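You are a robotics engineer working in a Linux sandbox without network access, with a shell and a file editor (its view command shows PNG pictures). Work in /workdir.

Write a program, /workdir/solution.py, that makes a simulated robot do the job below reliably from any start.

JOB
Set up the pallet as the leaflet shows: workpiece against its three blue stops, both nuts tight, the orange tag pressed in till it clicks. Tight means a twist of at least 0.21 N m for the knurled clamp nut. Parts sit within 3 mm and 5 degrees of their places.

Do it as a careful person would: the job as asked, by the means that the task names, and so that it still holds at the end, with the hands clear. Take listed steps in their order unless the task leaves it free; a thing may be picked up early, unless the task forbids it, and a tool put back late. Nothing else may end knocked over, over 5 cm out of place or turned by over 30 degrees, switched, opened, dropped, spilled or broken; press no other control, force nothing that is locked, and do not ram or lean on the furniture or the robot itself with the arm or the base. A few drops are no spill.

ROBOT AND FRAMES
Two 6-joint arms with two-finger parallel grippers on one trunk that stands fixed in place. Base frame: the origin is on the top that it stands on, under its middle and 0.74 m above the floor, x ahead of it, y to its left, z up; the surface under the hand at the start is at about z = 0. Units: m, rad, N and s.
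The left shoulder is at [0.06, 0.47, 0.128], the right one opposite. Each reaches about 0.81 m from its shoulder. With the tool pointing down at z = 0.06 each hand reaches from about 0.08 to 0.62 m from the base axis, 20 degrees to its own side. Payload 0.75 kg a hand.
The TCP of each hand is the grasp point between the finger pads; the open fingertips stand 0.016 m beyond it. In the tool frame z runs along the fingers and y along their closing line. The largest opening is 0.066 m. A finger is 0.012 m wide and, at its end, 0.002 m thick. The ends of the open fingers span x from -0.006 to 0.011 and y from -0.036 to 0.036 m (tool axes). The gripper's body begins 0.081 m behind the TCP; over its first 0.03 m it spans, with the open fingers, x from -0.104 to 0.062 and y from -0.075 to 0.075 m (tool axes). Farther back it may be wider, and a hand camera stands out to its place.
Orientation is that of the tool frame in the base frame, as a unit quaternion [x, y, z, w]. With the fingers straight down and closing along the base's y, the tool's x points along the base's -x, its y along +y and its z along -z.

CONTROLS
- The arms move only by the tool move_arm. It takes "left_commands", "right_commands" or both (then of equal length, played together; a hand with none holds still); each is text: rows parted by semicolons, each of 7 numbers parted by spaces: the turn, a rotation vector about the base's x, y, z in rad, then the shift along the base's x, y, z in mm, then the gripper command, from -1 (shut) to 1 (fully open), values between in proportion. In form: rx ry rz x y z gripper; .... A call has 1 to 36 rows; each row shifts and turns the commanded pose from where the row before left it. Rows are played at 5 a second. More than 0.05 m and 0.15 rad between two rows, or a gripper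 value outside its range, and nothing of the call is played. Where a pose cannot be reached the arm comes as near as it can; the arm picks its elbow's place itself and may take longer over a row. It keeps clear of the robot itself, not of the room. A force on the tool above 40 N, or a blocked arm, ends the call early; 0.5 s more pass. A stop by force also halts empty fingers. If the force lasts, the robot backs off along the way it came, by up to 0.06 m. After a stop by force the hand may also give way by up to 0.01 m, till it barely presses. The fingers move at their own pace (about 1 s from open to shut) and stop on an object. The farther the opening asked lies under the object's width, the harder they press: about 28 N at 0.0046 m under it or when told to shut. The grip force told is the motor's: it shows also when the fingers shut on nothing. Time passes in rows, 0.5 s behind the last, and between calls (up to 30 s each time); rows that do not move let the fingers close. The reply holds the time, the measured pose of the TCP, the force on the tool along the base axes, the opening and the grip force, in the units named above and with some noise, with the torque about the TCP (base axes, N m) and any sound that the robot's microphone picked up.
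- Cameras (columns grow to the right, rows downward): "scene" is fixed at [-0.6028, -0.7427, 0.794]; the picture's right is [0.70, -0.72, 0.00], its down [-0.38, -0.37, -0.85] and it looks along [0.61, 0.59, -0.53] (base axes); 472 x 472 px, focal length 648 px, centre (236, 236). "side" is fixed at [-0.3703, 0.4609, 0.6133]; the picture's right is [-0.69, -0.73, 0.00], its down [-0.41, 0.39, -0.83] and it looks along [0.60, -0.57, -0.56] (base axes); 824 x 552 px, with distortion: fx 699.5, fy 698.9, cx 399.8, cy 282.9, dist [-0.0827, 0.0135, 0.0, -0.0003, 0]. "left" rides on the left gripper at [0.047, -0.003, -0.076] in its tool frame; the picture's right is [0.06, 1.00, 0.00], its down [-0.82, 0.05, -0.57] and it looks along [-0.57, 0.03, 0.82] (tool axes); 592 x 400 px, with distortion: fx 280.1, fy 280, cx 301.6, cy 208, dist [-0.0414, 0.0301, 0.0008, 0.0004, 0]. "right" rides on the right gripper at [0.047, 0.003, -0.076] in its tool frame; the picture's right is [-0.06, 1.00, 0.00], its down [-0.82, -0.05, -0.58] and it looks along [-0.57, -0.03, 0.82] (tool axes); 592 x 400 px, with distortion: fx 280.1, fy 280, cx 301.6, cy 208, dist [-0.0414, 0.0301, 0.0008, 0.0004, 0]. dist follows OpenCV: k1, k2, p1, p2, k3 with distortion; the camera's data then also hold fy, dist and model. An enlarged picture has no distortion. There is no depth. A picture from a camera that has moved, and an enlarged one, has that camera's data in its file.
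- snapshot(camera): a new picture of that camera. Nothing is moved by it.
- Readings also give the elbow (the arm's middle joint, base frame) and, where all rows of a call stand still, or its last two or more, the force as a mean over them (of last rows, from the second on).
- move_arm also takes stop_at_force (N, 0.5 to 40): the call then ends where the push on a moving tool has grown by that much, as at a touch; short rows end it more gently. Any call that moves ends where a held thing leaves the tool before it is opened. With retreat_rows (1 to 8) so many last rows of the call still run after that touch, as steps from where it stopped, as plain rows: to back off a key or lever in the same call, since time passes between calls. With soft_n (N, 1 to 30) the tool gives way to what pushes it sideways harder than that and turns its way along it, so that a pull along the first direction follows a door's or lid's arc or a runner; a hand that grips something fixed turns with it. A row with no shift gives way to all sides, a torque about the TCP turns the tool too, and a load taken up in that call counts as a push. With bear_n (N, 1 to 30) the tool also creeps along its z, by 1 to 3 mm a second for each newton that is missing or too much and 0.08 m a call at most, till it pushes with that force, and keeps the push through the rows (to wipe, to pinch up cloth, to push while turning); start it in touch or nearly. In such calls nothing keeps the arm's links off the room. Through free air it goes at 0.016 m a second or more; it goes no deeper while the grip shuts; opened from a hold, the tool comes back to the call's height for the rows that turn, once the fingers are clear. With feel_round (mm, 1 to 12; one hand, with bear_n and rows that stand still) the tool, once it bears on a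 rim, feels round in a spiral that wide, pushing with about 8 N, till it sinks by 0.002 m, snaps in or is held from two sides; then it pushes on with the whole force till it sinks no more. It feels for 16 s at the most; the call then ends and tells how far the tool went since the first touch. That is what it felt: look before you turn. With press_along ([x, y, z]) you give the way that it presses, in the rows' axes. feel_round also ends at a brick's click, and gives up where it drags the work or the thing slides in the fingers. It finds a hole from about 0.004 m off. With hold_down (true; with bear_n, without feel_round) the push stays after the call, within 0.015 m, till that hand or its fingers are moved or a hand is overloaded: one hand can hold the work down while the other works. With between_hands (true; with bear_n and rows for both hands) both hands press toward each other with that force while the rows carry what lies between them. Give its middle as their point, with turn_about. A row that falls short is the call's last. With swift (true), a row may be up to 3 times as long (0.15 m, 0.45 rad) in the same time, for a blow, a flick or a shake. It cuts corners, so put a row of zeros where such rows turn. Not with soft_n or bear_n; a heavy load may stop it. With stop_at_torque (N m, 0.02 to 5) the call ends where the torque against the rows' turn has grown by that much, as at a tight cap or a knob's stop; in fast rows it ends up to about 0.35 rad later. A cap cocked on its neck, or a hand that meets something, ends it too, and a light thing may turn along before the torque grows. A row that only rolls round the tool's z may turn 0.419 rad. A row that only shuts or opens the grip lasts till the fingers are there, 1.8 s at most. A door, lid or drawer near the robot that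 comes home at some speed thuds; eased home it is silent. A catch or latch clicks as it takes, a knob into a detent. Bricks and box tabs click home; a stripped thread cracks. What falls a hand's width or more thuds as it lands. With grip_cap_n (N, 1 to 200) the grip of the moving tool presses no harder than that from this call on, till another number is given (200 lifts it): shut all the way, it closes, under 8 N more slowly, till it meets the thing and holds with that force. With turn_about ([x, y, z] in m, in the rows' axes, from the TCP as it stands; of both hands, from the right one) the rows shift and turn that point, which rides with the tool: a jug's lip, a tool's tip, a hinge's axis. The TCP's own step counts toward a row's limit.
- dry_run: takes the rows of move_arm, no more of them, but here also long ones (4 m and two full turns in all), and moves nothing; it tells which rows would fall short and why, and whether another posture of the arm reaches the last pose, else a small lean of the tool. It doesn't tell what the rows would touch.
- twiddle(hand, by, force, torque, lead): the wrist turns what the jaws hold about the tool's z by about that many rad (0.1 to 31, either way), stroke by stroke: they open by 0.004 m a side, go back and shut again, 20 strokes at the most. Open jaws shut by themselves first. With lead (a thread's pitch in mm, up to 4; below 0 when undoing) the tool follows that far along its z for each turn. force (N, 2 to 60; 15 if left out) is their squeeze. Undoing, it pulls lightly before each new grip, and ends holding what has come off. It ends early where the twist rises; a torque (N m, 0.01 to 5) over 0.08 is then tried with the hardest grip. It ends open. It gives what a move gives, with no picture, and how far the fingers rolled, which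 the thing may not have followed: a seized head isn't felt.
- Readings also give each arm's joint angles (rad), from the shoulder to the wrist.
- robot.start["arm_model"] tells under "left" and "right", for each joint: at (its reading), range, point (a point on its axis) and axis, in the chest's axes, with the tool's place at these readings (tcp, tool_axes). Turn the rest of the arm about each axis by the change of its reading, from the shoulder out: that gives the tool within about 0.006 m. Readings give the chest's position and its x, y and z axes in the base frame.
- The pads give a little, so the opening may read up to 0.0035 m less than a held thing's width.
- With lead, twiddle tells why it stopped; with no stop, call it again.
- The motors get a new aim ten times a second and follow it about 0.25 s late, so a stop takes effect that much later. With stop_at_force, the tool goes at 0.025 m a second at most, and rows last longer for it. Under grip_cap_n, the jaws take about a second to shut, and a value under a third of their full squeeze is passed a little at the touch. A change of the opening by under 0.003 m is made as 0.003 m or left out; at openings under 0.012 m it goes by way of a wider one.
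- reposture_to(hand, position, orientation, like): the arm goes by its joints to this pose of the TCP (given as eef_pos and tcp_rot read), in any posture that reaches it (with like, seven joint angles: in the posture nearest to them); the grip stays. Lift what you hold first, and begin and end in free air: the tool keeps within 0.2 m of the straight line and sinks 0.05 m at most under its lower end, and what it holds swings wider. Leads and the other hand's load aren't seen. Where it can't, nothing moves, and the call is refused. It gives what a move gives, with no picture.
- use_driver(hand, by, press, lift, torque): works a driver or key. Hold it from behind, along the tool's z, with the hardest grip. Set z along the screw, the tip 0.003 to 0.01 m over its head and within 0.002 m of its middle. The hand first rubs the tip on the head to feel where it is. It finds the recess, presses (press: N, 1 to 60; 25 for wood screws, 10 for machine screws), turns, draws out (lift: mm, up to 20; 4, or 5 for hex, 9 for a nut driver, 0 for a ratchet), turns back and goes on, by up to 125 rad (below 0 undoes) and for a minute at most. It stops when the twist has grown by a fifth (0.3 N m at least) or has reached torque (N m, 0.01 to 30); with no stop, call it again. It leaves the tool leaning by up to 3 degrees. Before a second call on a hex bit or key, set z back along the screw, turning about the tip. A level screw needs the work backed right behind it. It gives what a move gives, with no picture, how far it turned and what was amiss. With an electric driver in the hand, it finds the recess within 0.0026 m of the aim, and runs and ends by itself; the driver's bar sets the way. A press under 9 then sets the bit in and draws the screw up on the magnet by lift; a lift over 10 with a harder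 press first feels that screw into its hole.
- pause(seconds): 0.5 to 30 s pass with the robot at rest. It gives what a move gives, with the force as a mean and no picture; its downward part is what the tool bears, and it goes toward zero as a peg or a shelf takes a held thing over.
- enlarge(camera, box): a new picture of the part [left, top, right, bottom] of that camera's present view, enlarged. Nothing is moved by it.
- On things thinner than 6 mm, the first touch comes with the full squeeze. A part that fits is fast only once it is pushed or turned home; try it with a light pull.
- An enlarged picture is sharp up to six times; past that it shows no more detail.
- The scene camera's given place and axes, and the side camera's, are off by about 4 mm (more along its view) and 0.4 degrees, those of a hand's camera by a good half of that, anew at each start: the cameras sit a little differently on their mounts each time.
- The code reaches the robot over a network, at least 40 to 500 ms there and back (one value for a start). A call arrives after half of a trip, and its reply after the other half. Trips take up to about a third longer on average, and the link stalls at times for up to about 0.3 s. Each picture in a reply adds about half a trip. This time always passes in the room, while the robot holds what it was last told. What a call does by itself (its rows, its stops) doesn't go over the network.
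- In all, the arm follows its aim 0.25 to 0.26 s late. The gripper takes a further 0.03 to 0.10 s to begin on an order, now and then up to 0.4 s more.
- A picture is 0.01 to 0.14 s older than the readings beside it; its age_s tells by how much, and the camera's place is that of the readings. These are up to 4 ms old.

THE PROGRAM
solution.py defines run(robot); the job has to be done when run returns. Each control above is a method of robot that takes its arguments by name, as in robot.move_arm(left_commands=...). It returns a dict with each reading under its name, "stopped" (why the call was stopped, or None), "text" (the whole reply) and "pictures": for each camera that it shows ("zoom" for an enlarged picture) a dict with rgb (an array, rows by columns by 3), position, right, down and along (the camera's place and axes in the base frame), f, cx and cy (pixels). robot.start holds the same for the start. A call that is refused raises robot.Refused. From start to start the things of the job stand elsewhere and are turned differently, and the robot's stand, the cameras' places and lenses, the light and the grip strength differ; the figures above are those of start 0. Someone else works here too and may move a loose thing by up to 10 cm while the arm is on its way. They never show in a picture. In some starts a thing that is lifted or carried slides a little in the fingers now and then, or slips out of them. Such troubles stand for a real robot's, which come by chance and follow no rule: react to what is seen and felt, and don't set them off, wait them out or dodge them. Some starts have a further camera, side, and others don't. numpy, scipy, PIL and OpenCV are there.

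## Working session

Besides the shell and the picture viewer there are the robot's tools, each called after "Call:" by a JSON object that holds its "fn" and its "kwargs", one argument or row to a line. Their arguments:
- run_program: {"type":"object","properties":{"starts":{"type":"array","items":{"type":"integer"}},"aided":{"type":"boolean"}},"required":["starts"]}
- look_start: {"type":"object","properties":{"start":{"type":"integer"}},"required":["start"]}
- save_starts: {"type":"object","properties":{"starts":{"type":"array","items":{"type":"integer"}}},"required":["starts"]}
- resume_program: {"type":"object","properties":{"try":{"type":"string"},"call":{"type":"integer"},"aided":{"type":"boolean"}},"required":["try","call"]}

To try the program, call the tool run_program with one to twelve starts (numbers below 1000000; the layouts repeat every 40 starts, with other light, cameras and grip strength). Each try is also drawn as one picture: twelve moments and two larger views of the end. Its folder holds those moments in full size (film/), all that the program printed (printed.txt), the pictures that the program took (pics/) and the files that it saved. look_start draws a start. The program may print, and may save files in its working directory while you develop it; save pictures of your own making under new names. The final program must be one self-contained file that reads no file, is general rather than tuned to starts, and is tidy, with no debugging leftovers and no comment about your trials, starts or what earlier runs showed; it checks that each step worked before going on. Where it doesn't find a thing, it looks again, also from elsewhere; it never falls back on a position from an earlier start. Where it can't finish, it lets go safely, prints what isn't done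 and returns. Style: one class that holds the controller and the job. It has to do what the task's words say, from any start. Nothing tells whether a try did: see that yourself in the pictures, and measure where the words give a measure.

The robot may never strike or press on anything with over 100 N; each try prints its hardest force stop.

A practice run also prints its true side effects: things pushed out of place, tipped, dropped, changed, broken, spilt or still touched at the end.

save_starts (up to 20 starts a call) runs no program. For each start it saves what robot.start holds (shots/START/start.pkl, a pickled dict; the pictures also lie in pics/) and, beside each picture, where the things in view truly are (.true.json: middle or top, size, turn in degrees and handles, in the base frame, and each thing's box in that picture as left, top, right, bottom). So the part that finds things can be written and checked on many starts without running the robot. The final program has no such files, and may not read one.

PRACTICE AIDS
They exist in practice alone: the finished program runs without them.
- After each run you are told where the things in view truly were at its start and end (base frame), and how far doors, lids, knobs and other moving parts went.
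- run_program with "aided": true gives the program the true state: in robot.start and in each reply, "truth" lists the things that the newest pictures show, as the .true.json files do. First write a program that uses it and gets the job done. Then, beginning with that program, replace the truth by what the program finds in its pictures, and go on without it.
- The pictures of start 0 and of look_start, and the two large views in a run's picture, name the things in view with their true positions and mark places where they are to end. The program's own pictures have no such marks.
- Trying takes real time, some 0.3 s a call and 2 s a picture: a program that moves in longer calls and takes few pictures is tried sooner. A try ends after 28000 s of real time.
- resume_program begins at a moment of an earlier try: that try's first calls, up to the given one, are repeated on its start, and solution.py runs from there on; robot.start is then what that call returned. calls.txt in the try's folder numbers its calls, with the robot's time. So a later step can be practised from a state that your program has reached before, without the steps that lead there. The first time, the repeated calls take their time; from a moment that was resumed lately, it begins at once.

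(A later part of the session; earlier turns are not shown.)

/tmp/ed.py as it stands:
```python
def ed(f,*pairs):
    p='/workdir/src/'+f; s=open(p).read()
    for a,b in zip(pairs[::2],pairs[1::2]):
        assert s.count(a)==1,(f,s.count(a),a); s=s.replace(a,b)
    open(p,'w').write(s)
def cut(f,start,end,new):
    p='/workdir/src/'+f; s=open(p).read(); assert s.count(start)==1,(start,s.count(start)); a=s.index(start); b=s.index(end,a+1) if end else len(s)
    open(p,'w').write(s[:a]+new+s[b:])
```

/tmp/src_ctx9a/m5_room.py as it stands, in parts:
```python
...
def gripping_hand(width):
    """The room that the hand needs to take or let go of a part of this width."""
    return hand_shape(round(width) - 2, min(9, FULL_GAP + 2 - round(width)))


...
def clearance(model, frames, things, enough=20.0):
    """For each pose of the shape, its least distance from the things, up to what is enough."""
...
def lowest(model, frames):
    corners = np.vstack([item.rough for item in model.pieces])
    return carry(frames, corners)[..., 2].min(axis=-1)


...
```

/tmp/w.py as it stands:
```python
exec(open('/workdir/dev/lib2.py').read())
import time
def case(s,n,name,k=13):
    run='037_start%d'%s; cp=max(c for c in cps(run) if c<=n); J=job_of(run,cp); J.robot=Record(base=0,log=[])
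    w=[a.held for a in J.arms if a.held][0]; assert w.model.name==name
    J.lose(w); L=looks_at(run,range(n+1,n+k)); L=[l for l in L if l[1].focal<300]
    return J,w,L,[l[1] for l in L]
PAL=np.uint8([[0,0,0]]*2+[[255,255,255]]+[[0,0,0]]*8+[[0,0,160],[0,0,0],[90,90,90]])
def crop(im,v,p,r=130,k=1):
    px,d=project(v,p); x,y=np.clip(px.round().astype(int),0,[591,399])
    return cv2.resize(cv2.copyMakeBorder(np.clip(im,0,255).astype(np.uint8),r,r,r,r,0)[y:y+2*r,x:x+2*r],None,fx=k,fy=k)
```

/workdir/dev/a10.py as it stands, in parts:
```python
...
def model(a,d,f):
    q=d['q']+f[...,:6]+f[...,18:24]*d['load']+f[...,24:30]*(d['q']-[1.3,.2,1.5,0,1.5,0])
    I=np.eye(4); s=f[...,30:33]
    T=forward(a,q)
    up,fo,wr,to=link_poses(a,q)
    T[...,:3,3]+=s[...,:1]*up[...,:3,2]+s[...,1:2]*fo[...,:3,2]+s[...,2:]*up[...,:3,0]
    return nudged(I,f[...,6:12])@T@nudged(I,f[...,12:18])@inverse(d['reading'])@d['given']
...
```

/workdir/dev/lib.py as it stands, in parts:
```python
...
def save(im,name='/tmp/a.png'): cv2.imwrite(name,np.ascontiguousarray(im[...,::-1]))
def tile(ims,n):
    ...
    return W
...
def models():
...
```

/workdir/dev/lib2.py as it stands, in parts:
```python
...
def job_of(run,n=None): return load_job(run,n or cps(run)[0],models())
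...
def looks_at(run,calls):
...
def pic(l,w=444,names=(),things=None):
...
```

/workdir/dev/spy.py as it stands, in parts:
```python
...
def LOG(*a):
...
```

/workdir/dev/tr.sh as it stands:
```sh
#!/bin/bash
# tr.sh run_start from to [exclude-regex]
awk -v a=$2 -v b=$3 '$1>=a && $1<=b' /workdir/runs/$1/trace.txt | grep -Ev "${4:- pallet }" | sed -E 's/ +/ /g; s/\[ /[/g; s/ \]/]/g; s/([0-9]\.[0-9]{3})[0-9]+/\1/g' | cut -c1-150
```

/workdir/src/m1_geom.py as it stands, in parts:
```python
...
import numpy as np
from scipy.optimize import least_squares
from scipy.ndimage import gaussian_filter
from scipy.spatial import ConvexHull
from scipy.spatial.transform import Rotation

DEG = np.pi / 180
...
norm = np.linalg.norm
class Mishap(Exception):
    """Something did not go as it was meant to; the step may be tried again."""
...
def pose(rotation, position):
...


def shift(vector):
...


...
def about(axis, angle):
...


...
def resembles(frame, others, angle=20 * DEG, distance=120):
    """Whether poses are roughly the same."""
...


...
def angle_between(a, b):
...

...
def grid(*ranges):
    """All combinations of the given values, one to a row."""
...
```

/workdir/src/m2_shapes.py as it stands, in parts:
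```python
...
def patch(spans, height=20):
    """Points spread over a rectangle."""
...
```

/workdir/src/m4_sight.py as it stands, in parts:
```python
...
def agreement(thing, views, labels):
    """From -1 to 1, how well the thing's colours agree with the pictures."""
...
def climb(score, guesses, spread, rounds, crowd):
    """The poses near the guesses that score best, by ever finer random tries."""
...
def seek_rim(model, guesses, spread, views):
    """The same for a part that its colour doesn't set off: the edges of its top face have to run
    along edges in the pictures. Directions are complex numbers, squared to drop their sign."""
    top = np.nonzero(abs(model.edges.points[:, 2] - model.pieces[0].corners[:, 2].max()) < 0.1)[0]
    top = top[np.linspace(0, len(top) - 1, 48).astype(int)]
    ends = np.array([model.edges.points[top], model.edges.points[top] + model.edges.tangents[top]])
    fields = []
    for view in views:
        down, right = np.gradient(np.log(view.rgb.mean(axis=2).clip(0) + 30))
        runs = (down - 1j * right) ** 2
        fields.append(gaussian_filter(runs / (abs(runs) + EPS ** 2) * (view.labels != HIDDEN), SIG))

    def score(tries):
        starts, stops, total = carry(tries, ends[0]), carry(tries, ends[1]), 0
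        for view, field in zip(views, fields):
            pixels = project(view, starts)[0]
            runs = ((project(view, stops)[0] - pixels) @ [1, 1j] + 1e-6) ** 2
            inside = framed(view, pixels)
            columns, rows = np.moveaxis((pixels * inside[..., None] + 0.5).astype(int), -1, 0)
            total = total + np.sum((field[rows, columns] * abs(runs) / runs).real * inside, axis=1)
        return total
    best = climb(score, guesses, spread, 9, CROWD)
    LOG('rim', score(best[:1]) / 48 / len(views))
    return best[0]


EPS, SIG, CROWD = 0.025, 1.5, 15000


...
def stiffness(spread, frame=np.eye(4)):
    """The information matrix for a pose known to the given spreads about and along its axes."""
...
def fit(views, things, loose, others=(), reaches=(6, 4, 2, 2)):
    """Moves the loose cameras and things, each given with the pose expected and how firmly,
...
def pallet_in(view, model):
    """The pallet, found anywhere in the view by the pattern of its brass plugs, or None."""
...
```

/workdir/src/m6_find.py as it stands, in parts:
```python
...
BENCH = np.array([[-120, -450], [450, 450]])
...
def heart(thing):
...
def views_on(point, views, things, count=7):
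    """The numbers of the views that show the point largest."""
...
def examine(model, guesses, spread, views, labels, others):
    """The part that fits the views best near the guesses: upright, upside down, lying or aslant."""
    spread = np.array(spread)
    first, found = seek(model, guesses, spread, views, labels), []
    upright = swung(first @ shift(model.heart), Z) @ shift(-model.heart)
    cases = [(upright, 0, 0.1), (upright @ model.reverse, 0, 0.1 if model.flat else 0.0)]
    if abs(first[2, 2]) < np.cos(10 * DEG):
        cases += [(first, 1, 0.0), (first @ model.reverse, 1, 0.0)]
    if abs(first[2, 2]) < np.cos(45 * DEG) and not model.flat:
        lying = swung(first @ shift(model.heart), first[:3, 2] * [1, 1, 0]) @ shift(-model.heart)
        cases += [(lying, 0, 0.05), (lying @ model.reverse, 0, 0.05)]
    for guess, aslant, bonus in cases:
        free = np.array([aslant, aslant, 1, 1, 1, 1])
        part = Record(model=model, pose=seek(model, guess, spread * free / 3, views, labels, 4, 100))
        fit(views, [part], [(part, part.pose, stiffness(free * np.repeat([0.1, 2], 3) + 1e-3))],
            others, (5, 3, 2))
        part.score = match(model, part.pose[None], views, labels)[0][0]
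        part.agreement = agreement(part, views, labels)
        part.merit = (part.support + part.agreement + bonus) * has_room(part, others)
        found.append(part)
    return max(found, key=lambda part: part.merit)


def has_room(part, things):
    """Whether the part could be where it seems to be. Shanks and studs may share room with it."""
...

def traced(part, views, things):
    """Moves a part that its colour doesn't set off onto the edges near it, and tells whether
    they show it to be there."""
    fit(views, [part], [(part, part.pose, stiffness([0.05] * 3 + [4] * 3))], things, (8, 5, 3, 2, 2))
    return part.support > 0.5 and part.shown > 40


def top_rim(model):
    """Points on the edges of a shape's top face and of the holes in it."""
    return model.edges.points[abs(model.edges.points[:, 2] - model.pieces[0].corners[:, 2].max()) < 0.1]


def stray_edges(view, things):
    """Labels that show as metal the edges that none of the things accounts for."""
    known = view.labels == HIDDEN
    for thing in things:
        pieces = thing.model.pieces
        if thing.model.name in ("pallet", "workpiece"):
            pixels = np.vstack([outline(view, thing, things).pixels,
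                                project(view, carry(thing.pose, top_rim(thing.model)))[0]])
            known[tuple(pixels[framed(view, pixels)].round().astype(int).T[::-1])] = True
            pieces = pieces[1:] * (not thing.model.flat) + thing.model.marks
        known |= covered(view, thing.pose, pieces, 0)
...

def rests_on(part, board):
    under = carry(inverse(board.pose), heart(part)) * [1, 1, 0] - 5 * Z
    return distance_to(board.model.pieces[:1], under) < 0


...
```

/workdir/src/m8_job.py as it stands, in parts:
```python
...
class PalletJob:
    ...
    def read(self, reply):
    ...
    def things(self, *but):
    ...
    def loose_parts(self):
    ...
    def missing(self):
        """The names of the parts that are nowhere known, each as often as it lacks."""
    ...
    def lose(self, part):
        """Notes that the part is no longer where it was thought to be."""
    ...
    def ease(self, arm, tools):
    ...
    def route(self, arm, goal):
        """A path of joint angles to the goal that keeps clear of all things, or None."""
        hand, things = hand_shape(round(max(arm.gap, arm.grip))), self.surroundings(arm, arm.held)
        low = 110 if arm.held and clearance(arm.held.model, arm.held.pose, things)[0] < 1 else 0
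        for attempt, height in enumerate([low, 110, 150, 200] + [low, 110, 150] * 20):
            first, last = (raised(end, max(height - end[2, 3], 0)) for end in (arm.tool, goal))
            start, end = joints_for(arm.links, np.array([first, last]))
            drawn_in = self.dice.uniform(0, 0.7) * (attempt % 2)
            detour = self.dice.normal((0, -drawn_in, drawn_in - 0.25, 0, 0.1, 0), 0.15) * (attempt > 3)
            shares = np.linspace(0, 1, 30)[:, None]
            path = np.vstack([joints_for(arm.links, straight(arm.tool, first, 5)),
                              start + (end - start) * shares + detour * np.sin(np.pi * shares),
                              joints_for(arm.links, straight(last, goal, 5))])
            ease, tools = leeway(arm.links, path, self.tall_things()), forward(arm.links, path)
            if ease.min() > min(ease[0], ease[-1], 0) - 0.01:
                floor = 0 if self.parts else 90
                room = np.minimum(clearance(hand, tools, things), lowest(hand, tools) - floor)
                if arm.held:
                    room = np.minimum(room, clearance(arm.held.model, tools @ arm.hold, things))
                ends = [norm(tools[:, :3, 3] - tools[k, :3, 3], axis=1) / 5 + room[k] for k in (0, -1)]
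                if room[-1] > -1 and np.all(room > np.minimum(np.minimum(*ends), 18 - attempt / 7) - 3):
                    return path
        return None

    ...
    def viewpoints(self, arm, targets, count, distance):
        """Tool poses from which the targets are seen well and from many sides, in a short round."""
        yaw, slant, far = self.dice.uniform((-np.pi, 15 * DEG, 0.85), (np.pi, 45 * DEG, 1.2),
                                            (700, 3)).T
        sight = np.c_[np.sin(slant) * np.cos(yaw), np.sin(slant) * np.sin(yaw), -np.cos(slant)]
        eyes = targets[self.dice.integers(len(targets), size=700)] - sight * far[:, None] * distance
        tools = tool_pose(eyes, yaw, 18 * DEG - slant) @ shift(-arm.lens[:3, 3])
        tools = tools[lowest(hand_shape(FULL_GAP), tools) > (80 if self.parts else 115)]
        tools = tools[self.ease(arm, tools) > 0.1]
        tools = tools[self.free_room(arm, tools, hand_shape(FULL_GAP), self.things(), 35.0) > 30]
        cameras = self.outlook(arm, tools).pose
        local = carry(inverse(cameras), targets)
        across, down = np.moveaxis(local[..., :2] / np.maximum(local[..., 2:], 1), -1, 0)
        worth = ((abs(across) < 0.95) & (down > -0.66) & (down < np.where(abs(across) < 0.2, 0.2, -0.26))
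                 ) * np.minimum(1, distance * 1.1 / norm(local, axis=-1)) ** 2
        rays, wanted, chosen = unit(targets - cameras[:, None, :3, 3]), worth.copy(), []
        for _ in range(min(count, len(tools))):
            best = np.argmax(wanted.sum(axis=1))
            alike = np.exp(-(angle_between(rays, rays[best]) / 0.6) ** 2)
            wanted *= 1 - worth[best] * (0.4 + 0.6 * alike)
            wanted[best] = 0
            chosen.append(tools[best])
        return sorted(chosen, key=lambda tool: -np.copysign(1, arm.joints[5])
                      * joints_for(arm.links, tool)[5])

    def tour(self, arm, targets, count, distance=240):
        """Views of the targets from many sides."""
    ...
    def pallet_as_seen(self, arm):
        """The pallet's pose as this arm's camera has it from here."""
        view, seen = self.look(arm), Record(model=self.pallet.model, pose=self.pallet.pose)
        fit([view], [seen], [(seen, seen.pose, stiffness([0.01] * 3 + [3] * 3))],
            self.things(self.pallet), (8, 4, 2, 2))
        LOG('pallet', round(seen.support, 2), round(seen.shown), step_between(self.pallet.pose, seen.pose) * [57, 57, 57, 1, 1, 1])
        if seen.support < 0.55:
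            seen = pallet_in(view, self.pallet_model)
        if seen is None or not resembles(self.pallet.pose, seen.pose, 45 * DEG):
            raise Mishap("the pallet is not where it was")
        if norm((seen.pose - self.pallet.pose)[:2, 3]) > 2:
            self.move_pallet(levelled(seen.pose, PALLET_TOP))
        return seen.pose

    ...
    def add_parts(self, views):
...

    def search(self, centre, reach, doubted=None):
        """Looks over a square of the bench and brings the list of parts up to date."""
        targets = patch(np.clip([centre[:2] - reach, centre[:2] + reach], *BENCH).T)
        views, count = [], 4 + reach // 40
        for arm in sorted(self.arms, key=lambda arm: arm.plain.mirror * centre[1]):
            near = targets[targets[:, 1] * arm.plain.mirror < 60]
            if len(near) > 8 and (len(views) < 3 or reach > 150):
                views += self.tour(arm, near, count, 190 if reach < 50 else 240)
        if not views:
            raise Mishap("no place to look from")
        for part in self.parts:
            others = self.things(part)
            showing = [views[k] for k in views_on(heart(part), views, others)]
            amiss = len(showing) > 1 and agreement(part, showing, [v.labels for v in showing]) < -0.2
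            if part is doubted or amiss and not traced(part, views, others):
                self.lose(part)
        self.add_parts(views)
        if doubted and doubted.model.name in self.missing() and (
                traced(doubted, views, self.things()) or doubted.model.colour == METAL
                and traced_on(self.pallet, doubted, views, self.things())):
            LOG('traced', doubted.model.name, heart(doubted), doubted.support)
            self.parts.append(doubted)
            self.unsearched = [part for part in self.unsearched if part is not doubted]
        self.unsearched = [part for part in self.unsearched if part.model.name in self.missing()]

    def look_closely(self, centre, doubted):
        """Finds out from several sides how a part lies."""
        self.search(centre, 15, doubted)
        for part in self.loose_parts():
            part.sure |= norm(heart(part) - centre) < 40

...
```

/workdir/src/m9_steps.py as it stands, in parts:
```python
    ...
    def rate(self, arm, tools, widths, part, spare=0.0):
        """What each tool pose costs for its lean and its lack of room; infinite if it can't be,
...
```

View /tmp/a.png

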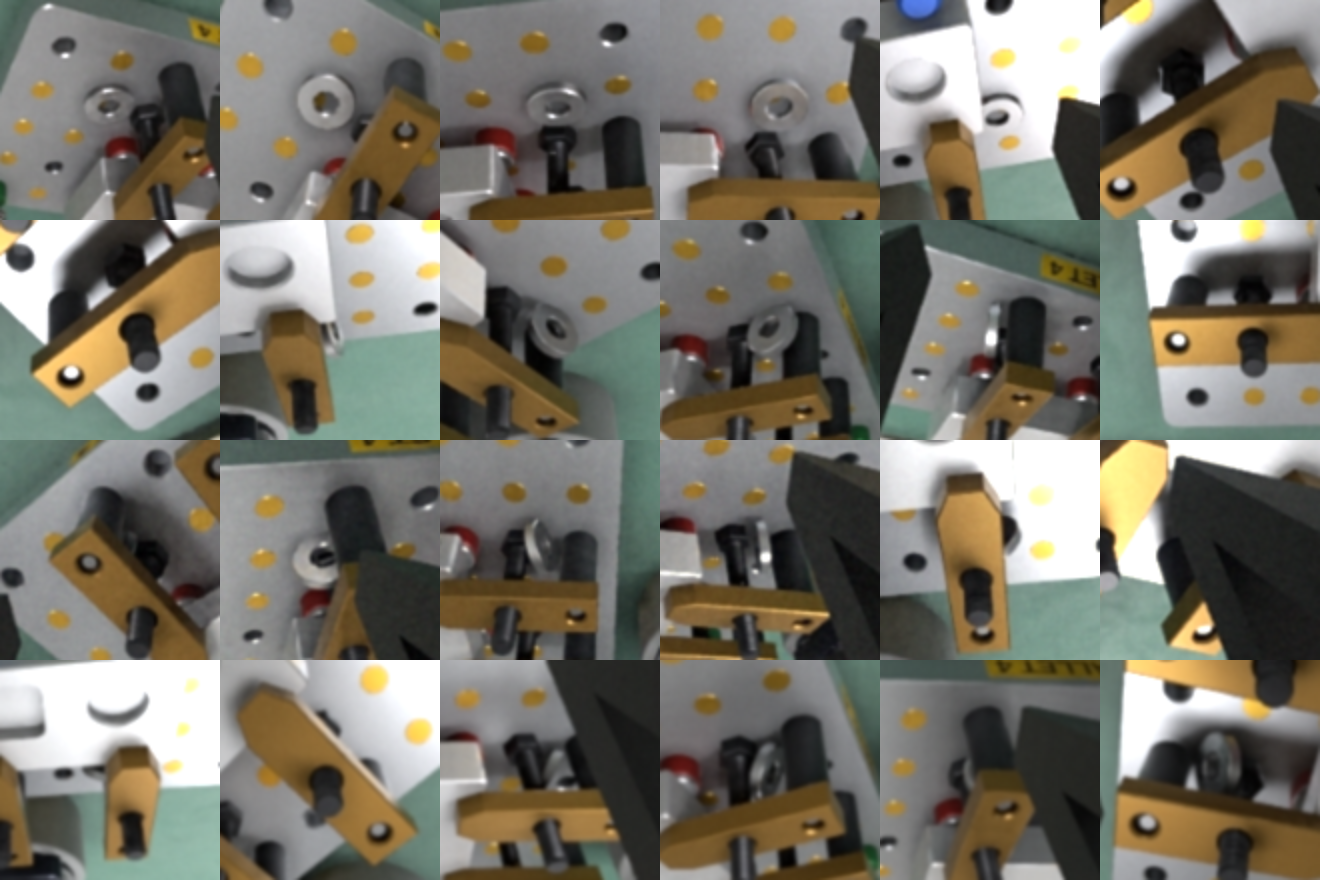

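```bash
cd /workdir; cat > /tmp/e5.py <<'E'
exec(open('dev/ed.py').read())
ed('m4_sight.py','EPS ** 2','0.025 ** 2',', SIG))',', 1.5))','''    best = climb(score, guesses, spread, 9, CROWD)
    LOG('rim', score(best[:1]) / 48 / len(views))
    return best[0]


EPS, SIG, CROWD = 0.025, 1.5, 15000
''','''    return climb(score, guesses, spread, 9, 16000)[0]
''')
ed('m1_geom.py','''from scipy.optimize import least_squares
from scipy.ndimage import gaussian_filter
''','''from scipy.ndimage import gaussian_filter
from scipy.optimize import least_squares
''')
cut('m6_find.py','def traced(','def rests_on(','''def traced(part, views, things):
    """Moves a part that its colour doesn't set off onto the edges near it, and tells whether
    they show it to be there."""
    fit(views, [part], [(part, part.pose, stiffness([0.05] * 3 + [4] * 3))], things, (8, 5, 3, 2, 2))
    return part.support > 0.5 and part.shown > 40 and has_room(part, things)


def find_fallen(model, pallet, views, things):
    """A metal part that lies on the pallet, or None. The washer is sought lying flat."""
    if model.name == "workpiece":
        spins, heights, spread = (-0.5, 0, 0.5), (14, 26), (0.2, 0.2, 0.2, 8, 8, 6)
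    else:
        spins, heights, spread = (0,), (0, 38), (0, 0, 0, 7, 7, 0)
    spots = shift(grid(np.arange(-100, 101, 20), np.arange(-70, 71, 20), heights))
    guesses = pallet.pose @ spots[:, None] @ about(Z, np.array(spins))
    part = Record(model=model, pose=seek_rim(model, guesses, np.array(spread), views), sure=False)
    found = traced(part, views, things)
    LOG('fallen', model.name, found, heart(part), part.pose[:3, 2], round(part.support, 2), round(part.shown))
    return part if found and part.support > 0.68 and part.shown > 100 else None


''')
cut('m8_job.py','    def search(','    def look_closely(','''    def search(self, centre, reach, doubted=None):
        """Looks over a square of the bench and brings the list of parts up to date. Parts that
        are fitted are doubted only if nothing is missing that might cover them."""
        targets = patch(np.clip([centre[:2] - reach, centre[:2] + reach], *BENCH).T)
        views, count = [], 4 + reach // 40
        for arm in sorted(self.arms, key=lambda arm: arm.plain.mirror * centre[1]):
            near = targets[targets[:, 1] * arm.plain.mirror < 60]
            if len(near) > 8 and (len(views) < 3 or reach > 150):
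                views += self.tour(arm, near, count, 190 if reach < 50 else 240)
        if not views:
            raise Mishap("no place to look from")
        for part in self.loose_parts() if doubted or self.missing() else self.parts:
            others = self.things(part)
            showing = [views[k] for k in views_on(heart(part), views, others)]
            amiss = len(showing) > 1 and agreement(part, showing, [v.labels for v in showing]) < -0.2
            if part is doubted or amiss and not traced(part, views, others):
                self.lose(part)
        self.add_parts(views)
        if doubted and doubted.model.name in self.missing() and traced(doubted, views, self.things()):
            LOG('traced', doubted.model.name, heart(doubted), doubted.support)
            self.parts.append(doubted)
            self.unsearched = [part for part in self.unsearched if part is not doubted]
        for name in sorted({"workpiece", "washer"}.intersection(self.missing())):
            fallen = find_fallen(self.models[name], self.pallet, views, self.things())
            self.parts += [fallen] * bool(fallen)
        self.unsearched = [part for part in self.unsearched if part.model.name in self.missing()]

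''')
ed('m8_job.py','''start + (end - start) * shares + detour * np.sin(np.pi * shares),''','''start + (end - start) * shares + detour * bulge,''',
'''            shares = np.linspace(0, 1, 30)[:, None]
''','''            shares = np.linspace(0, 1, 30)[:, None]
            if attempt > 30:
                shares, bulge = np.clip(shares * 1.6 - 0.3, 0, 1), np.minimum(1, 3 - abs(6 * shares - 3))
            else:
                bulge = np.sin(np.pi * shares)
''',
'''        tools = tools[self.ease(arm, tools) > 0.1]''','''        tools = tools[(self.ease(arm, tools) > 0.1) & (tools[:, 0, 3] > -100)]''')
E
python3 /tmp/e5.py; cat > /tmp/a.py <<'E'
exec(open('/tmp/w.py').read())
for name,cs in (('workpiece',((30,598),(35,462),(37,606),(28,598),(29,590),(36,478))),('washer',((31,587),(33,629),(34,598),(38,596),(29,732)))):
    for s,n in cs:
        J,w,L,V=case(s,n,name); print(s,end=' '); find_fallen(w.model,J.pallet,V,J.things())
for run,n in (('037_start27',1044),('037_start31',676),('037_start34',775),('037_start33',974),('037_start35',698)):
    J=job_of(run,n)
    for a in J.arms:
        if norm(a.tool[:3,3]-a.home[:3,3])>30: print([J.route(a,a.home) is not None for _ in range(3)])
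E
python3 /tmp/a.py | grep -v "^lost" | cut -c1-120
```

```text
30 fallen workpiece True [166.66 -41.16  61.66] [-0.  0.  1.] 0.81 1861
35 fallen workpiece True [167.6  -36.31  61.49] [-0.01 -0.    1.  ] 0.78 1911
37 fallen workpiece True [168.6  -79.57  64.96] [-0.52 -0.04  0.85] 0.82 1613
28 fallen workpiece True [166.76 -42.03  61.35] [-0. -0.  1.] 0.76 2064
29 fallen workpiece True [162.38 -40.54  61.72] [0. 0. 1.] 0.8 1713
36 fallen workpiece True [162.76 -40.67  61.27] [-0.  0.  1.] 0.81 1831
31 fallen washer True [108.66 -97.23  28.73] [-0.02 -0.02  1.  ] 0.78 237
33 fallen washer True [83.55 -9.96 64.98] [ 0.01 -0.02  1.  ] 0.51 79
34 fallen washer False [ 209.16 -136.38   26.73] [0.01 0.03 1.  ] 0.28 200
38 fallen washer False [179.98 -62.4   63.02] [-0.04  0.06  1.  ] 0.38 296
29 fallen washer False [173.09 -64.66  63.68] [-0.13  0.05  0.99] 0.41 260
[False, False, False]
[False, False, True]
[False, False, False]
[True, True, True]
[True, True, True]
```

```bash
cd /workdir; n=$(grep -n "DROP stop" runs/037_start27/trace.txt | head -1 | cut -d: -f1); tail -n +$n runs/037_start27/trace.txt | grep -v " pallet " | sed -E 's/ +/ /g; s/\[ /[/g; s/ \]/]/g; s/([0-9]\.[0-9]{3})[0-9]+/\1/g' | cut -c1-130 | head -42; echo; dev/tr.sh 037_start39 85 160 | head -14; grep -B3 -m3 "pallet is not" runs/037_start37/trace.txt | sed -E 's/ +/ /g' | cut -c1-120
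```

```text
248 t410 DROP stop pin [203.53 -73.46 69.22] [31.46 59.81 29.22]
250 t413 CP mishap injected: the held thing left the tool
251 t414 lost stop pin [203. -73.2 68.02]
251 t414 further the stop pin has slipped out
264 t436 found stop pin [202.12 -67.02 46.48] [-0.07 0.19 0.98] 0.86 0.8
272 t452 lost stop pin [202.12 -67.02 46.48]
272 t452 found stop pin [201.87 -65.19 46.51] [-0. 0. 1.] 0.55 0.76
272 t452 choice right 1.9 [[-0. 0. -1.] [-1. 1.73 29.]] [[0. -0. -1.] [201.13 -63.33 59.51]]
275 t462 refit stop pin 0.48 0.89 162 [-0.01 -0.02 -0. 0.3 0.01 0.47]
277 t464 refit stop pin 0.41 0.83 166 [-0.01 -0.02 0. 0.12 -0.36 0.5]
277 t464 lost stop pin [202.17 -65.17 46.98]
277 t464 CP mishap the stop pin is not where it was
292 t492 found stop pin [202.18 -67.08 46.71] [-0.06 0.19 0.98] 0.96 0.83
300 t507 lost stop pin [202.18 -67.08 46.71]
300 t507 found stop pin [202.83 -68.09 47.6] [-0. 0. 1.] 0.5 0.66
300 t507 choice right 2.1 [[0. -0. -1.] [1. -1.73 29.]] [[0. -0. -1.] [203.52 -69.97 60.6]]
303 t513 refit stop pin 0.44 0.3 163 [-0.01 -0. 0. -1.19 3.38 -0.54]
303 t513 lost stop pin [202.83 -68.09 47.6]
303 t513 CP mishap the stop pin is not where it was
317 t539 found stop pin [201.78 -65.72 46.02] [0. 0. 1.] 0.6 0.72
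317 t539 choice right 2.0 [[0. -0. -1.] [1. -1.73 29.]] [[-0. -0. -1.] [202.53 -67.58 59.02]]
320 t550 refit stop pin 0.44 0.3 162 [-0.01 -0.01 0. -0.16 0.6 0.15]
320 t550 lost stop pin [201.78 -65.72 46.02]
320 t550 CP mishap the stop pin is not where it was
334 t577 found stop pin [201.94 -65.19 46.05] [-0. 0. 1.] 0.57 0.68
334 t577 choice right 2.0 [[-0.12 0.12 -0.98] [-0.53 0.53 29.24]] [[-0.12 0.13 -0.98] [201.42 -64.64 59.29]]
337 t584 refit stop pin 0.33 0.76 165 [-0.01 0.01 -0. 0.11 0.12 0.45]
337 t584 lost stop pin [201.94 -65.19 46.05]
337 t584 CP mishap the stop pin is not where it was
351 t609 found stop pin [201.62 -66.4 46.43] [0. 0. 1.] 0.47 0.71
351 t609 choice left 2.3 [[0.04 -0.17 -0.98] [0.2 -0.73 29.24]] [[0.04 -0.17 -0.98] [201.78 -67.14 59.67]]
355 t623 refit stop pin 0.45 0.37 164 [-0.02 0. -0. 0.35 1.04 -0.57]
355 t623 lost stop pin [201.62 -66.4 46.43]
355 t623 CP mishap the stop pin is not where it was
369 t647 found stop pin [201.72 -65.42 46.16] [-0. 0. 1.] 0.53 0.64
369 t647 choice right 2.0 [[0. 0. -1.] [1. 1.73 29.]] [[0. -0. -1.] [202.98 -63.87 59.16]]
372 t655 refit stop pin 0.43 0.86 162 [-0.01 -0.01 -0. 0.06 0.44 0.66]
372 t655 lost stop pin [201.72 -65.42 46.16]
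372 t655 CP mishap the stop pin is not where it was
386 t679 found stop pin [202.31 -66.96 46.67] [-0.06 0.18 0.98] 0.96 0.9
394 t696 lost stop pin [202.31 -66.96 46.67]
394 t696 found stop pin [202.35 -66.88 46.4] [-0.05 0.19 0.98] 0.86 0.79

87 t160 refit rest pad 0.88 0.53 89 [-0.02 -0. -0. 0.3 0.27 0.08]
89 t162 refit rest pad 0.64 -0.1 90 [-0. 0. 0. -0.03 0.34 -1.03]
93 t168 grip left rest pad 20 18.599 27.0
95 t170 hold [-0.14 -0.15 17.14] [0.16 0. -0.99] [0.92 0.95 0.82 0.59 0.]
95 t170 placing left 2.4 [[-0.86 -0.49 0.16] [-0.14 -0.07 -0.99]]
96 t173 DROP rest pad [124.28 108.37 92.04] [-149.36 -21.37 62.55]
98 t175 CP mishap injected: the held thing left the tool
99 t177 lost rest pad [124.66 108.01 92.74]
99 t177 further the rest pad has slipped out
111 t198 found rest pad [130.75 80.96 10.] [0.79 -0.62 0.] 0.75 0.65
111 t198 lost rest pad [102.26 85.95 11.09]
111 t198 CP mishap no way to take what looks like a rest pad
125 t234 traced rest pad [102.25 85.94 10.34] 0.806
125 t234 lost rest pad [130.75 80.96 10.]
492 t906 pallet 0.87 52 [ 0.06 -0.03 0. -0.71 -0.71 -0.76]
494 t909 pallet 0.6 1052 [ 0.19 0.11 0.04 -0.01 0.31 -0.18]
496 t911 pallet 0.52 1131 [ 0.15 -0.85 -0.03 0.4 0.06 1.63]
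496 t911 CP mishap the pallet is not where it was
--
501 t918 hold [23.5 0.2 32.23] [-0.78 0. -0.62] [0.68 0.54 0.65 0. 0.45]
502 t918 pallet 1.0 29 [ 0.04 0.01 0.01 -0.07 -0.63 -0.05]
504 t920 pallet 0.51 987 [ 0.1 -0.14 0.2 0. 0.32 0.37]
504 t920 CP mishap the pallet is not where it was
--
510 t927 pallet 1.0 29 [ 0.06 0.01 0.02 0.06 -0.7 -0.29]
512 t930 pallet 0.56 1018 [ 0.14 -0.21 0.13 0.24 0.38 0.48]
514 t932 pallet 0.52 1124 [ 0.04 -0.43 0.23 0.24 0.54 0.92]
514 t932 CP mishap the pallet is not where it was
```

```bash
cd /workdir; cat > /tmp/e6.py <<'E'
exec(open('dev/ed.py').read())
ed('m8_job.py','''start + (end - start) * shares + detour * bulge,''','''start + (end - start) * timing + detour * np.sin(np.pi * shares),''',
'''            if attempt > 30:
                shares, bulge = np.clip(shares * 1.6 - 0.3, 0, 1), np.minimum(1, 3 - abs(6 * shares - 3))
            else:
                bulge = np.sin(np.pi * shares)
''','''            timing = shares if attempt < 30 else np.clip(2 * shares - self.dice.integers(2, size=6), 0, 1)
''',
'''        if seen.support < 0.55:
            seen = pallet_in(view, self.pallet_model)
        if seen is None or not resembles(self.pallet.pose, seen.pose, 45 * DEG):''',
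'''        if seen.support < 0.55:
            seen = pallet_in(view, self.pallet_model) or seen
        if seen.support < 0.45 or not resembles(self.pallet.pose, seen.pose, 45 * DEG):''')
ed('m6_find.py','''    cases = [(upright, 0, 0.1), (upright @ model.reverse, 0, 0.1 if model.flat else 0.0)]
    if abs(first[2, 2]) < np.cos(10 * DEG):
        cases += [(first, 1, 0.0), (first @ model.reverse, 1, 0.0)]
''','''    cases = [(upright, 0, 0.1), (upright @ model.reverse, 0, 0.1 * model.flat), (first, 1, 0.0)]
    if abs(first[2, 2]) < np.cos(10 * DEG):
        cases += [(first @ model.reverse, 1, 0.0)]
''')
E
python3 /tmp/e6.py; cat > /tmp/a.py <<'E'
exec(open('/tmp/w.py').read())
for run,n in (('037_start27',1044),('037_start31',676),('037_start34',775),('037_start33',974),('037_start35',698)):
    J=job_of(run,n)
    for a in J.arms:
        if norm(a.tool[:3,3]-a.home[:3,3])>30: print([J.route(a,a.home) is not None for _ in range(4)])
ims=[pic(x,444,('pallet',)) for x in looks_at('037_start37',[496])]
L=looks_at('037_start39',range(100,112)); ims+=[crop(l[1].rgb*1.2,l[1],np.array([112,88,10.]),100,1.5) for l in L[:3]]
ims=[cv2.resize(i,(333,300)) for i in ims]
L=looks_at('037_start27',range(741,753)); ims+=[cv2.resize(crop(l[1].rgb*1.2,l[1],np.array([107,-29,52.]),100,1.5),(333,300)) for l in L[:4]]
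save(tile(ims,4),'/tmp/a.png')
E
rm -f /tmp/a.png; python3 /tmp/a.py | grep -v "^lost" | cut -c1-120; cat dev/plan.py
```

```text
[True, True, True, False]
[True, True, True, True]
[True, False, True, True]
[True, True, True, True]
[True, True, True, True]
exec(open('/workdir/dev/lib2.py').read())
def check(run):
    J=job_of(run); J.unsearched=[]; s=int(run.split('start')[1]); T=truth(s); out=[]
    names=[p.model.name for p in J.parts]
    miss={n:c-names.count(n) for n,c in COUNT.items() if c!=names.count(n)}
    errs=[]
    for p in J.parts:
        tt=[t for t in T if NAME.get(t['name'],t['name'])==p.model.name]
        if tt:
            c=carry(p.pose,p.model.centre); t=min(tt,key=lambda t:norm(np.array(t['centre'])*1000-c))
            e=norm(np.array(t['centre'])*1000-c); tl=angle_between(p.pose[:3,2],Z)/DEG
            if e>5 or abs(tl-t['tilt'])>8: errs.append('%s e%.0f tilt %.0f/%.0f at %s'%(p.model.name,e,tl,t['tilt'],c.round()))
    print(run,'missing',miss,errs)
    for st in J.steps:
        P=[p for p in J.loose_parts() if p.model.name==st.name]
        if not P: continue
        try:
            c=J.choose_grasp(P,st); p=c.part
            tl=angle_between(p.pose[:3,2],Z)/DEG
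            out.append('%s:%s%.0f%s'%(st.name.split()[-1],c.arm.name[0],c.cost,'' if tl<10 else '[T%.0f %d,%d]'%(tl,*heart(p)[:2])))
        except Mishap:
            p=P[0]; out.append('%s:NONE[T%.0f %d,%d,%d]'%(st.name,angle_between(p.pose[:3,2],Z)/DEG,*heart(p)))
        st.part=p; p.pose=J.pallet.pose@st.place
    print('   ',' '.join(out),flush=True)
if __name__=='__main__':
    for r in sys.argv[1:]: check(r)
```

View /tmp/a.png

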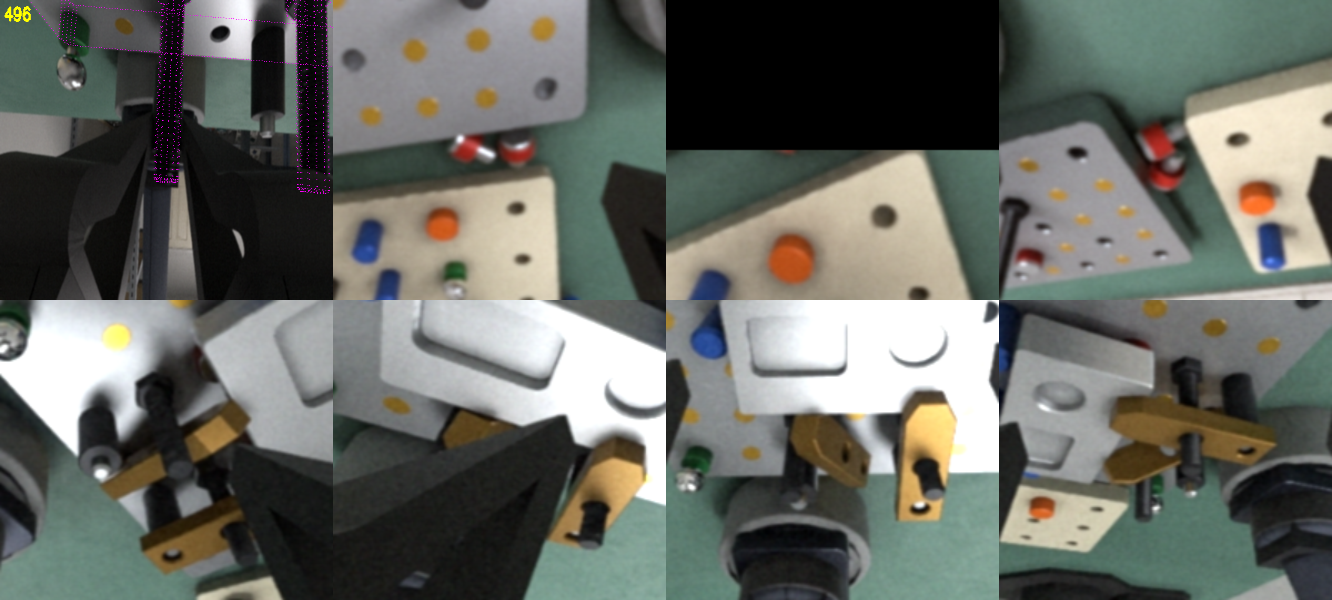

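```bash
cd /workdir; n=$(grep -n "choice" runs/037_start28/trace.txt | awk -F'[: ]' '$2>540 && $2<600' | head -1 | cut -d: -f1); dev/tr.sh 037_start28 545 670 | cut -c1-130; echo; dev/tr.sh 037_start36 515 600 | grep -Ev "hold|peck|placing" | cut -c1-120; echo;  dev/tr.sh 037_start29 744 800 | cut -c1-130 | head -24
```

```text
546 t1055 hold [-5.94 0.42 20.66] [-0. -0.01 -1.] [0.75 0. 0. 0. 0.]
558 t1072 lay [1.31 1.69 4.09] [-8.8, -3.7, -2.5]
559 t1075 lay [-0.3 1.58 1.59] [-9.2, -3.9, 0.4]
560 t1077 lay [1.5 1.08 1.3] [-0.6, 3.0, 0.3]
564 t1080 refit workpiece 0.77 0.97 308 [0.04 -0.01 -0.01 1.65 -0.95 0.16]
564 t1080 misfit workpiece [0.01 0.04 -0.01 0.95 1.65 0.16]
564 t1080 CP mishap the workpiece does not sit right
567 t1089 choice right 5.3 [[-0. 0. -1.] [6. 0. 22.]] [[0. 0. -1.] [168.45 -45.17 60.16]]
570 t1094 refit workpiece 0.81 0.98 312 [0.04 -0.01 -0.06 -0.39 -0.42 -0.2]
572 t1096 refit workpiece 0.79 0.97 304 [-0. -0.01 0.63 -0.26 -0.06 0.36]
575 t1102 grip right workpiece 58 57.7 66
577 t1104 hold [-6.61 0.36 19.88] [0. -0.01 -1.] [0.76 0. 0. 0. 0.]
577 t1104 placing right 2.8 [[-0. -1. 0.] [0.01 -0. -1.]]
579 t1106 hold [-6.56 0.47 19.81] [0. -0.01 -1.] [0.74 0. 0. 0. 0.]
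588 t1119 CP mishap something is in the way of the right hand
591 t1123 hold [-6.57 0.48 19.83] [0. -0.01 -1.] [0.77 0. 0. 0. 0.]
591 t1123 placing right 2.8 [[-0. -1. 0.] [0.01 -0. -1.]]
593 t1125 hold [-6.54 0.5 19.79] [0. -0.01 -1.] [0.72 0. 0. 0. 0.]
595 t1128 DROP workpiece [164.95 -38.63 113.2] [-1.9 21.18 65.7]
597 t1131 CP mishap injected: the held thing left the tool
598 t1132 lost workpiece [165.16 -38.73 112.4]
598 t1132 further the workpiece has slipped out
610 t1157 edges workpiece [166.82 -40.85 61.27] 0.694
610 t1157 traced workpiece [166.76 -42.03 61.35] 0.763
610 t1157 choice right 16.5 [[0. 0. -1.] [-6. 0. 22.]] [[0. 0. -1.] [166.6 -36.03 59.86]]
613 t1164 refit workpiece 0.78 0.99 324 [-0.02 -0.01 -0.11 0.15 0.3 0.54]
615 t1167 refit workpiece 0.8 0.96 321 [-0.02 -0. -0.04 -0.33 -0.05 -0.02]
619 t1174 grip right workpiece 58 57.7 66
621 t1176 hold [-6.14 0.02 22.22] [0. -0.02 -1.] [0.78 0.43 0.39 0. 0.]
621 t1176 putdown [330.8 -376.3 25.49] 30.593
633 t1206 lost workpiece [334.41 -377.57 26.69]
633 t1206 found workpiece [334.96 -377.86 23.53] [-0. -0. 1.] 0.84 0.99
633 t1206 CP mishap no way to fit the workpiece as it was held
635 t1213 choice right 4.1 [[-0. 0. -1.] [6. 0. 22.]] [[0. 0. -1.] [340.62 -379.85 22.04]]
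638 t1219 refit workpiece 0.79 0.99 311 [0. -0. 0.15 0.44 0.06 0.31]
640 t1222 refit workpiece 0.71 0.97 305 [-0. -0.02 -0.04 -0.03 -0.41 -0.11]
643 t1227 grip right workpiece 58 57.7 66
645 t1229 hold [-5.57 0.09 20.96] [0. 0. -1.] [0.75 0.43 0. 0. 0.]
645 t1229 placing right 1.5 [[-0.01 -1. 0.] [-0. -0. -1.]]
647 t1234 hold [-5.47 0.04 21.02] [0. 0.01 -1.] [0.7 0. 0. 0. 0.]
660 t1252 lay [-1.03 2.11 2.94] [-7.6, -7.3, -2.4]
661 t1255 lay [-1.33 1.6 0.34] [-6.8, -3.4, 7.5]
662 t1257 lay [-1.23 1.3 0.24] [-1.8, -2.3, 2.0]
668 t1264 refit workpiece 0.78 0.99 308 [0.02 -0.02 -0.22 0.68 0.58 0.34]
668 t1264 misfit workpiece [0.02 0.02 -0.22 -0.58 0.68 0.34]
668 t1264 CP done workpiece
668 t1264 choice right 5.9 [[-0. 0. -1.] [20. 0. 18.5]] [[-0. 0. -1.] [130.85 -251.01 31.5]]

517 t998 refit strap 0.94 0.87 257 [-0.01 0.02 0.1 0.17 0.03 -0.14]
519 t1001 refit strap 0.91 0.92 251 [0. -0.01 -0. 0.05 -0.24 -0.1]
524 t1009 grip right strap 22 21.6 30.008
537 t1026 refit strap 0.96 0.58 190 [-0.13 -0.13 0.02 0.1 -0.02 0.13]
537 t1026 down [-0.21 -0.16 1.21] 1.287 [-0.5, -0.5, -0.5]
541 t1031 refit strap 0.94 0.77 242 [-0. 0.05 -0.2 -0.32 0.04 0.7]
541 t1031 misfit strap [-0.04 -0.01 -0.2 -0.04 -0.32 0.7]
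541 t1031 CP done strap
541 t1031 choice right 6.0 [[-0. 0. -1.] [20. 0. 18.5]] [[0. 0. -1.] [113.59 -278.67 31.51]]
544 t1036 refit strap 0.02 -0.76 250 [-0. -0. 1.36 -0.38 -0.57 0.]
544 t1036 lost strap [92.68 -280.64 19.01]
544 t1036 CP mishap the strap is not where it was
559 t1070 found strap [154.8 -261.71 19.01] [-0. 0. 1.] 0.84 0.94
559 t1070 choice right 4.9 [[0. 0. -1.] [-6. 0. 18.5]] [[0. -0. -1.] [149.82 -262.16 31.5]]
562 t1081 refit strap 0.96 0.84 271 [-0. 0.02 0.37 -0.39 0.57 -0.39]
564 t1083 refit strap 0.66 0.89 267 [0. -0. 0.05 1.12 0.05 -0.2]
566 t1087 grip right strap 22 21.6 30.009
572 t1096 DROP strap [111.27 -10.45 116.86] [-30.54 -30.48 86.87]
574 t1098 CP mishap injected: the held thing left the tool
576 t1103 lost strap [111.87 -11.39 158.83]
576 t1103 further the strap has slipped out

744 t1355 found washer [106.87 -194.25 4.75] [-0. -0. 1.] 0.95 0.93
744 t1355 lost washer [106.87 -194.25 4.75]
744 t1355 CP mishap no way to take what looks like a washer
758 t1388 traced washer [106.59 -194.13 4.33] 0.945
758 t1388 lost washer [106.59 -194.13 4.33]
758 t1388 CP mishap no way to take what looks like a washer
772 t1427 traced washer [106.66 -193.94 4.38] 0.927
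772 t1427 choice right 12.6 [[-0. 0. -1.] [-1. 1.73 17.5]] [[0.01 0.01 -1.] [107.01 -192.18 17.16]]
775 t1437 refit washer 0.84 0.75 41 [-0. 0. -0. -0.15 -0.43 -0.08]
777 t1439 refit washer 0.84 0.7 40 [0. 0. 0. 0.05 0.15 -0.]
779 t1443 grip right washer 26 24.1 33.0
781 t1445 hold [1.52 -0.09 16.45] [-0. 0.01 -1.] [0.78 0.8 0.81 0.42 0.]
781 t1445 placing right 0.9 [[0.5 -0.87 -0.] [-0.01 0. -1.]]
783 t1449 hold [1.56 -0.04 17.01] [-0.03 0. -1.] [0.85 0.61 0.73 0.58 0.39]
792 t1461 peck washer [-0.16 -1.16 -6.59] [-0.6, 2.4, 0.9]
794 t1463 refit washer 0.81 0.51 31 [0.33 0.3 -0. -0.08 0.11 -0.25]
794 t1463 down [0.38 -0.39 6.98] 0.834 [0.4, 1.0, 0.8]
798 t1467 refit washer 0.85 0.64 47 [0.96 0.62 0. 0.44 -0.07 0.65]
798 t1467 misfit washer [-0.62 0.96 -0. 0.07 0.44 0.65]
798 t1467 CP done washer
798 t1467 choice right 2.9 [[0. 0. -1.] [0. 2. 22.]] [[-0. -0. -1.] [158.94 -230.69 35.]]
```

```bash
cd /workdir; cat > /tmp/a.py <<'E'
exec(open('/tmp/w.py').read())
J=job_of('037_start29',744); J.robot=Record(base=0,log=[])
w=J.clutter[0]; J.clutter=[]; a=J.arms[1]
print([ (t.model.name,heart(t) if hasattr(t.model,'heart') else t.pose[:3,3],round(clearance(w.model,w.pose,[t],60.)[0],1)) for t in J.things() if clearance(w.model,w.pose,[t],60.)[0]<59])
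G=w.model.grasps; T=w.pose@G.poses; ok=(angle_between(T[:,:3,2],-Z)<52*DEG)&(abs(T[:,2,1])<.35)
hand=gripping_hand(26); low=lowest(hand,T); ok&=low>0.7
cl=clearance(hand,T[ok],J.things(),12.)
print(ok.sum(),np.sort(cl)[-10:],np.sort(low[ok])[-5:], np.sort(J.rate(a,T,G.widths,w))[:5])
print([s.name for s in J.steps if not s.done],[p.model.name for p in J.loose_parts()])
E
python3 /tmp/a.py
```

```text
[('clamp tray', array([ 181.68, -290.99,   13.  ]), np.float64(-0.0)), ('pallet', array([141.21, -41.42,  24.  ]), np.float64(18.7)), ('nut', array([ 157.97, -232.44,   25.  ]), np.float64(35.2))]
48 [-0.75 -0.73 -0.73 -0.72 -0.67 -0.67  0.54  0.6   0.67  0.73] [1.5 1.5 1.5 1.5 1.5] [inf inf inf inf inf]
['washer', 'nut', 'nut', 'tag'] ['tag', 'nut', 'nut']
```

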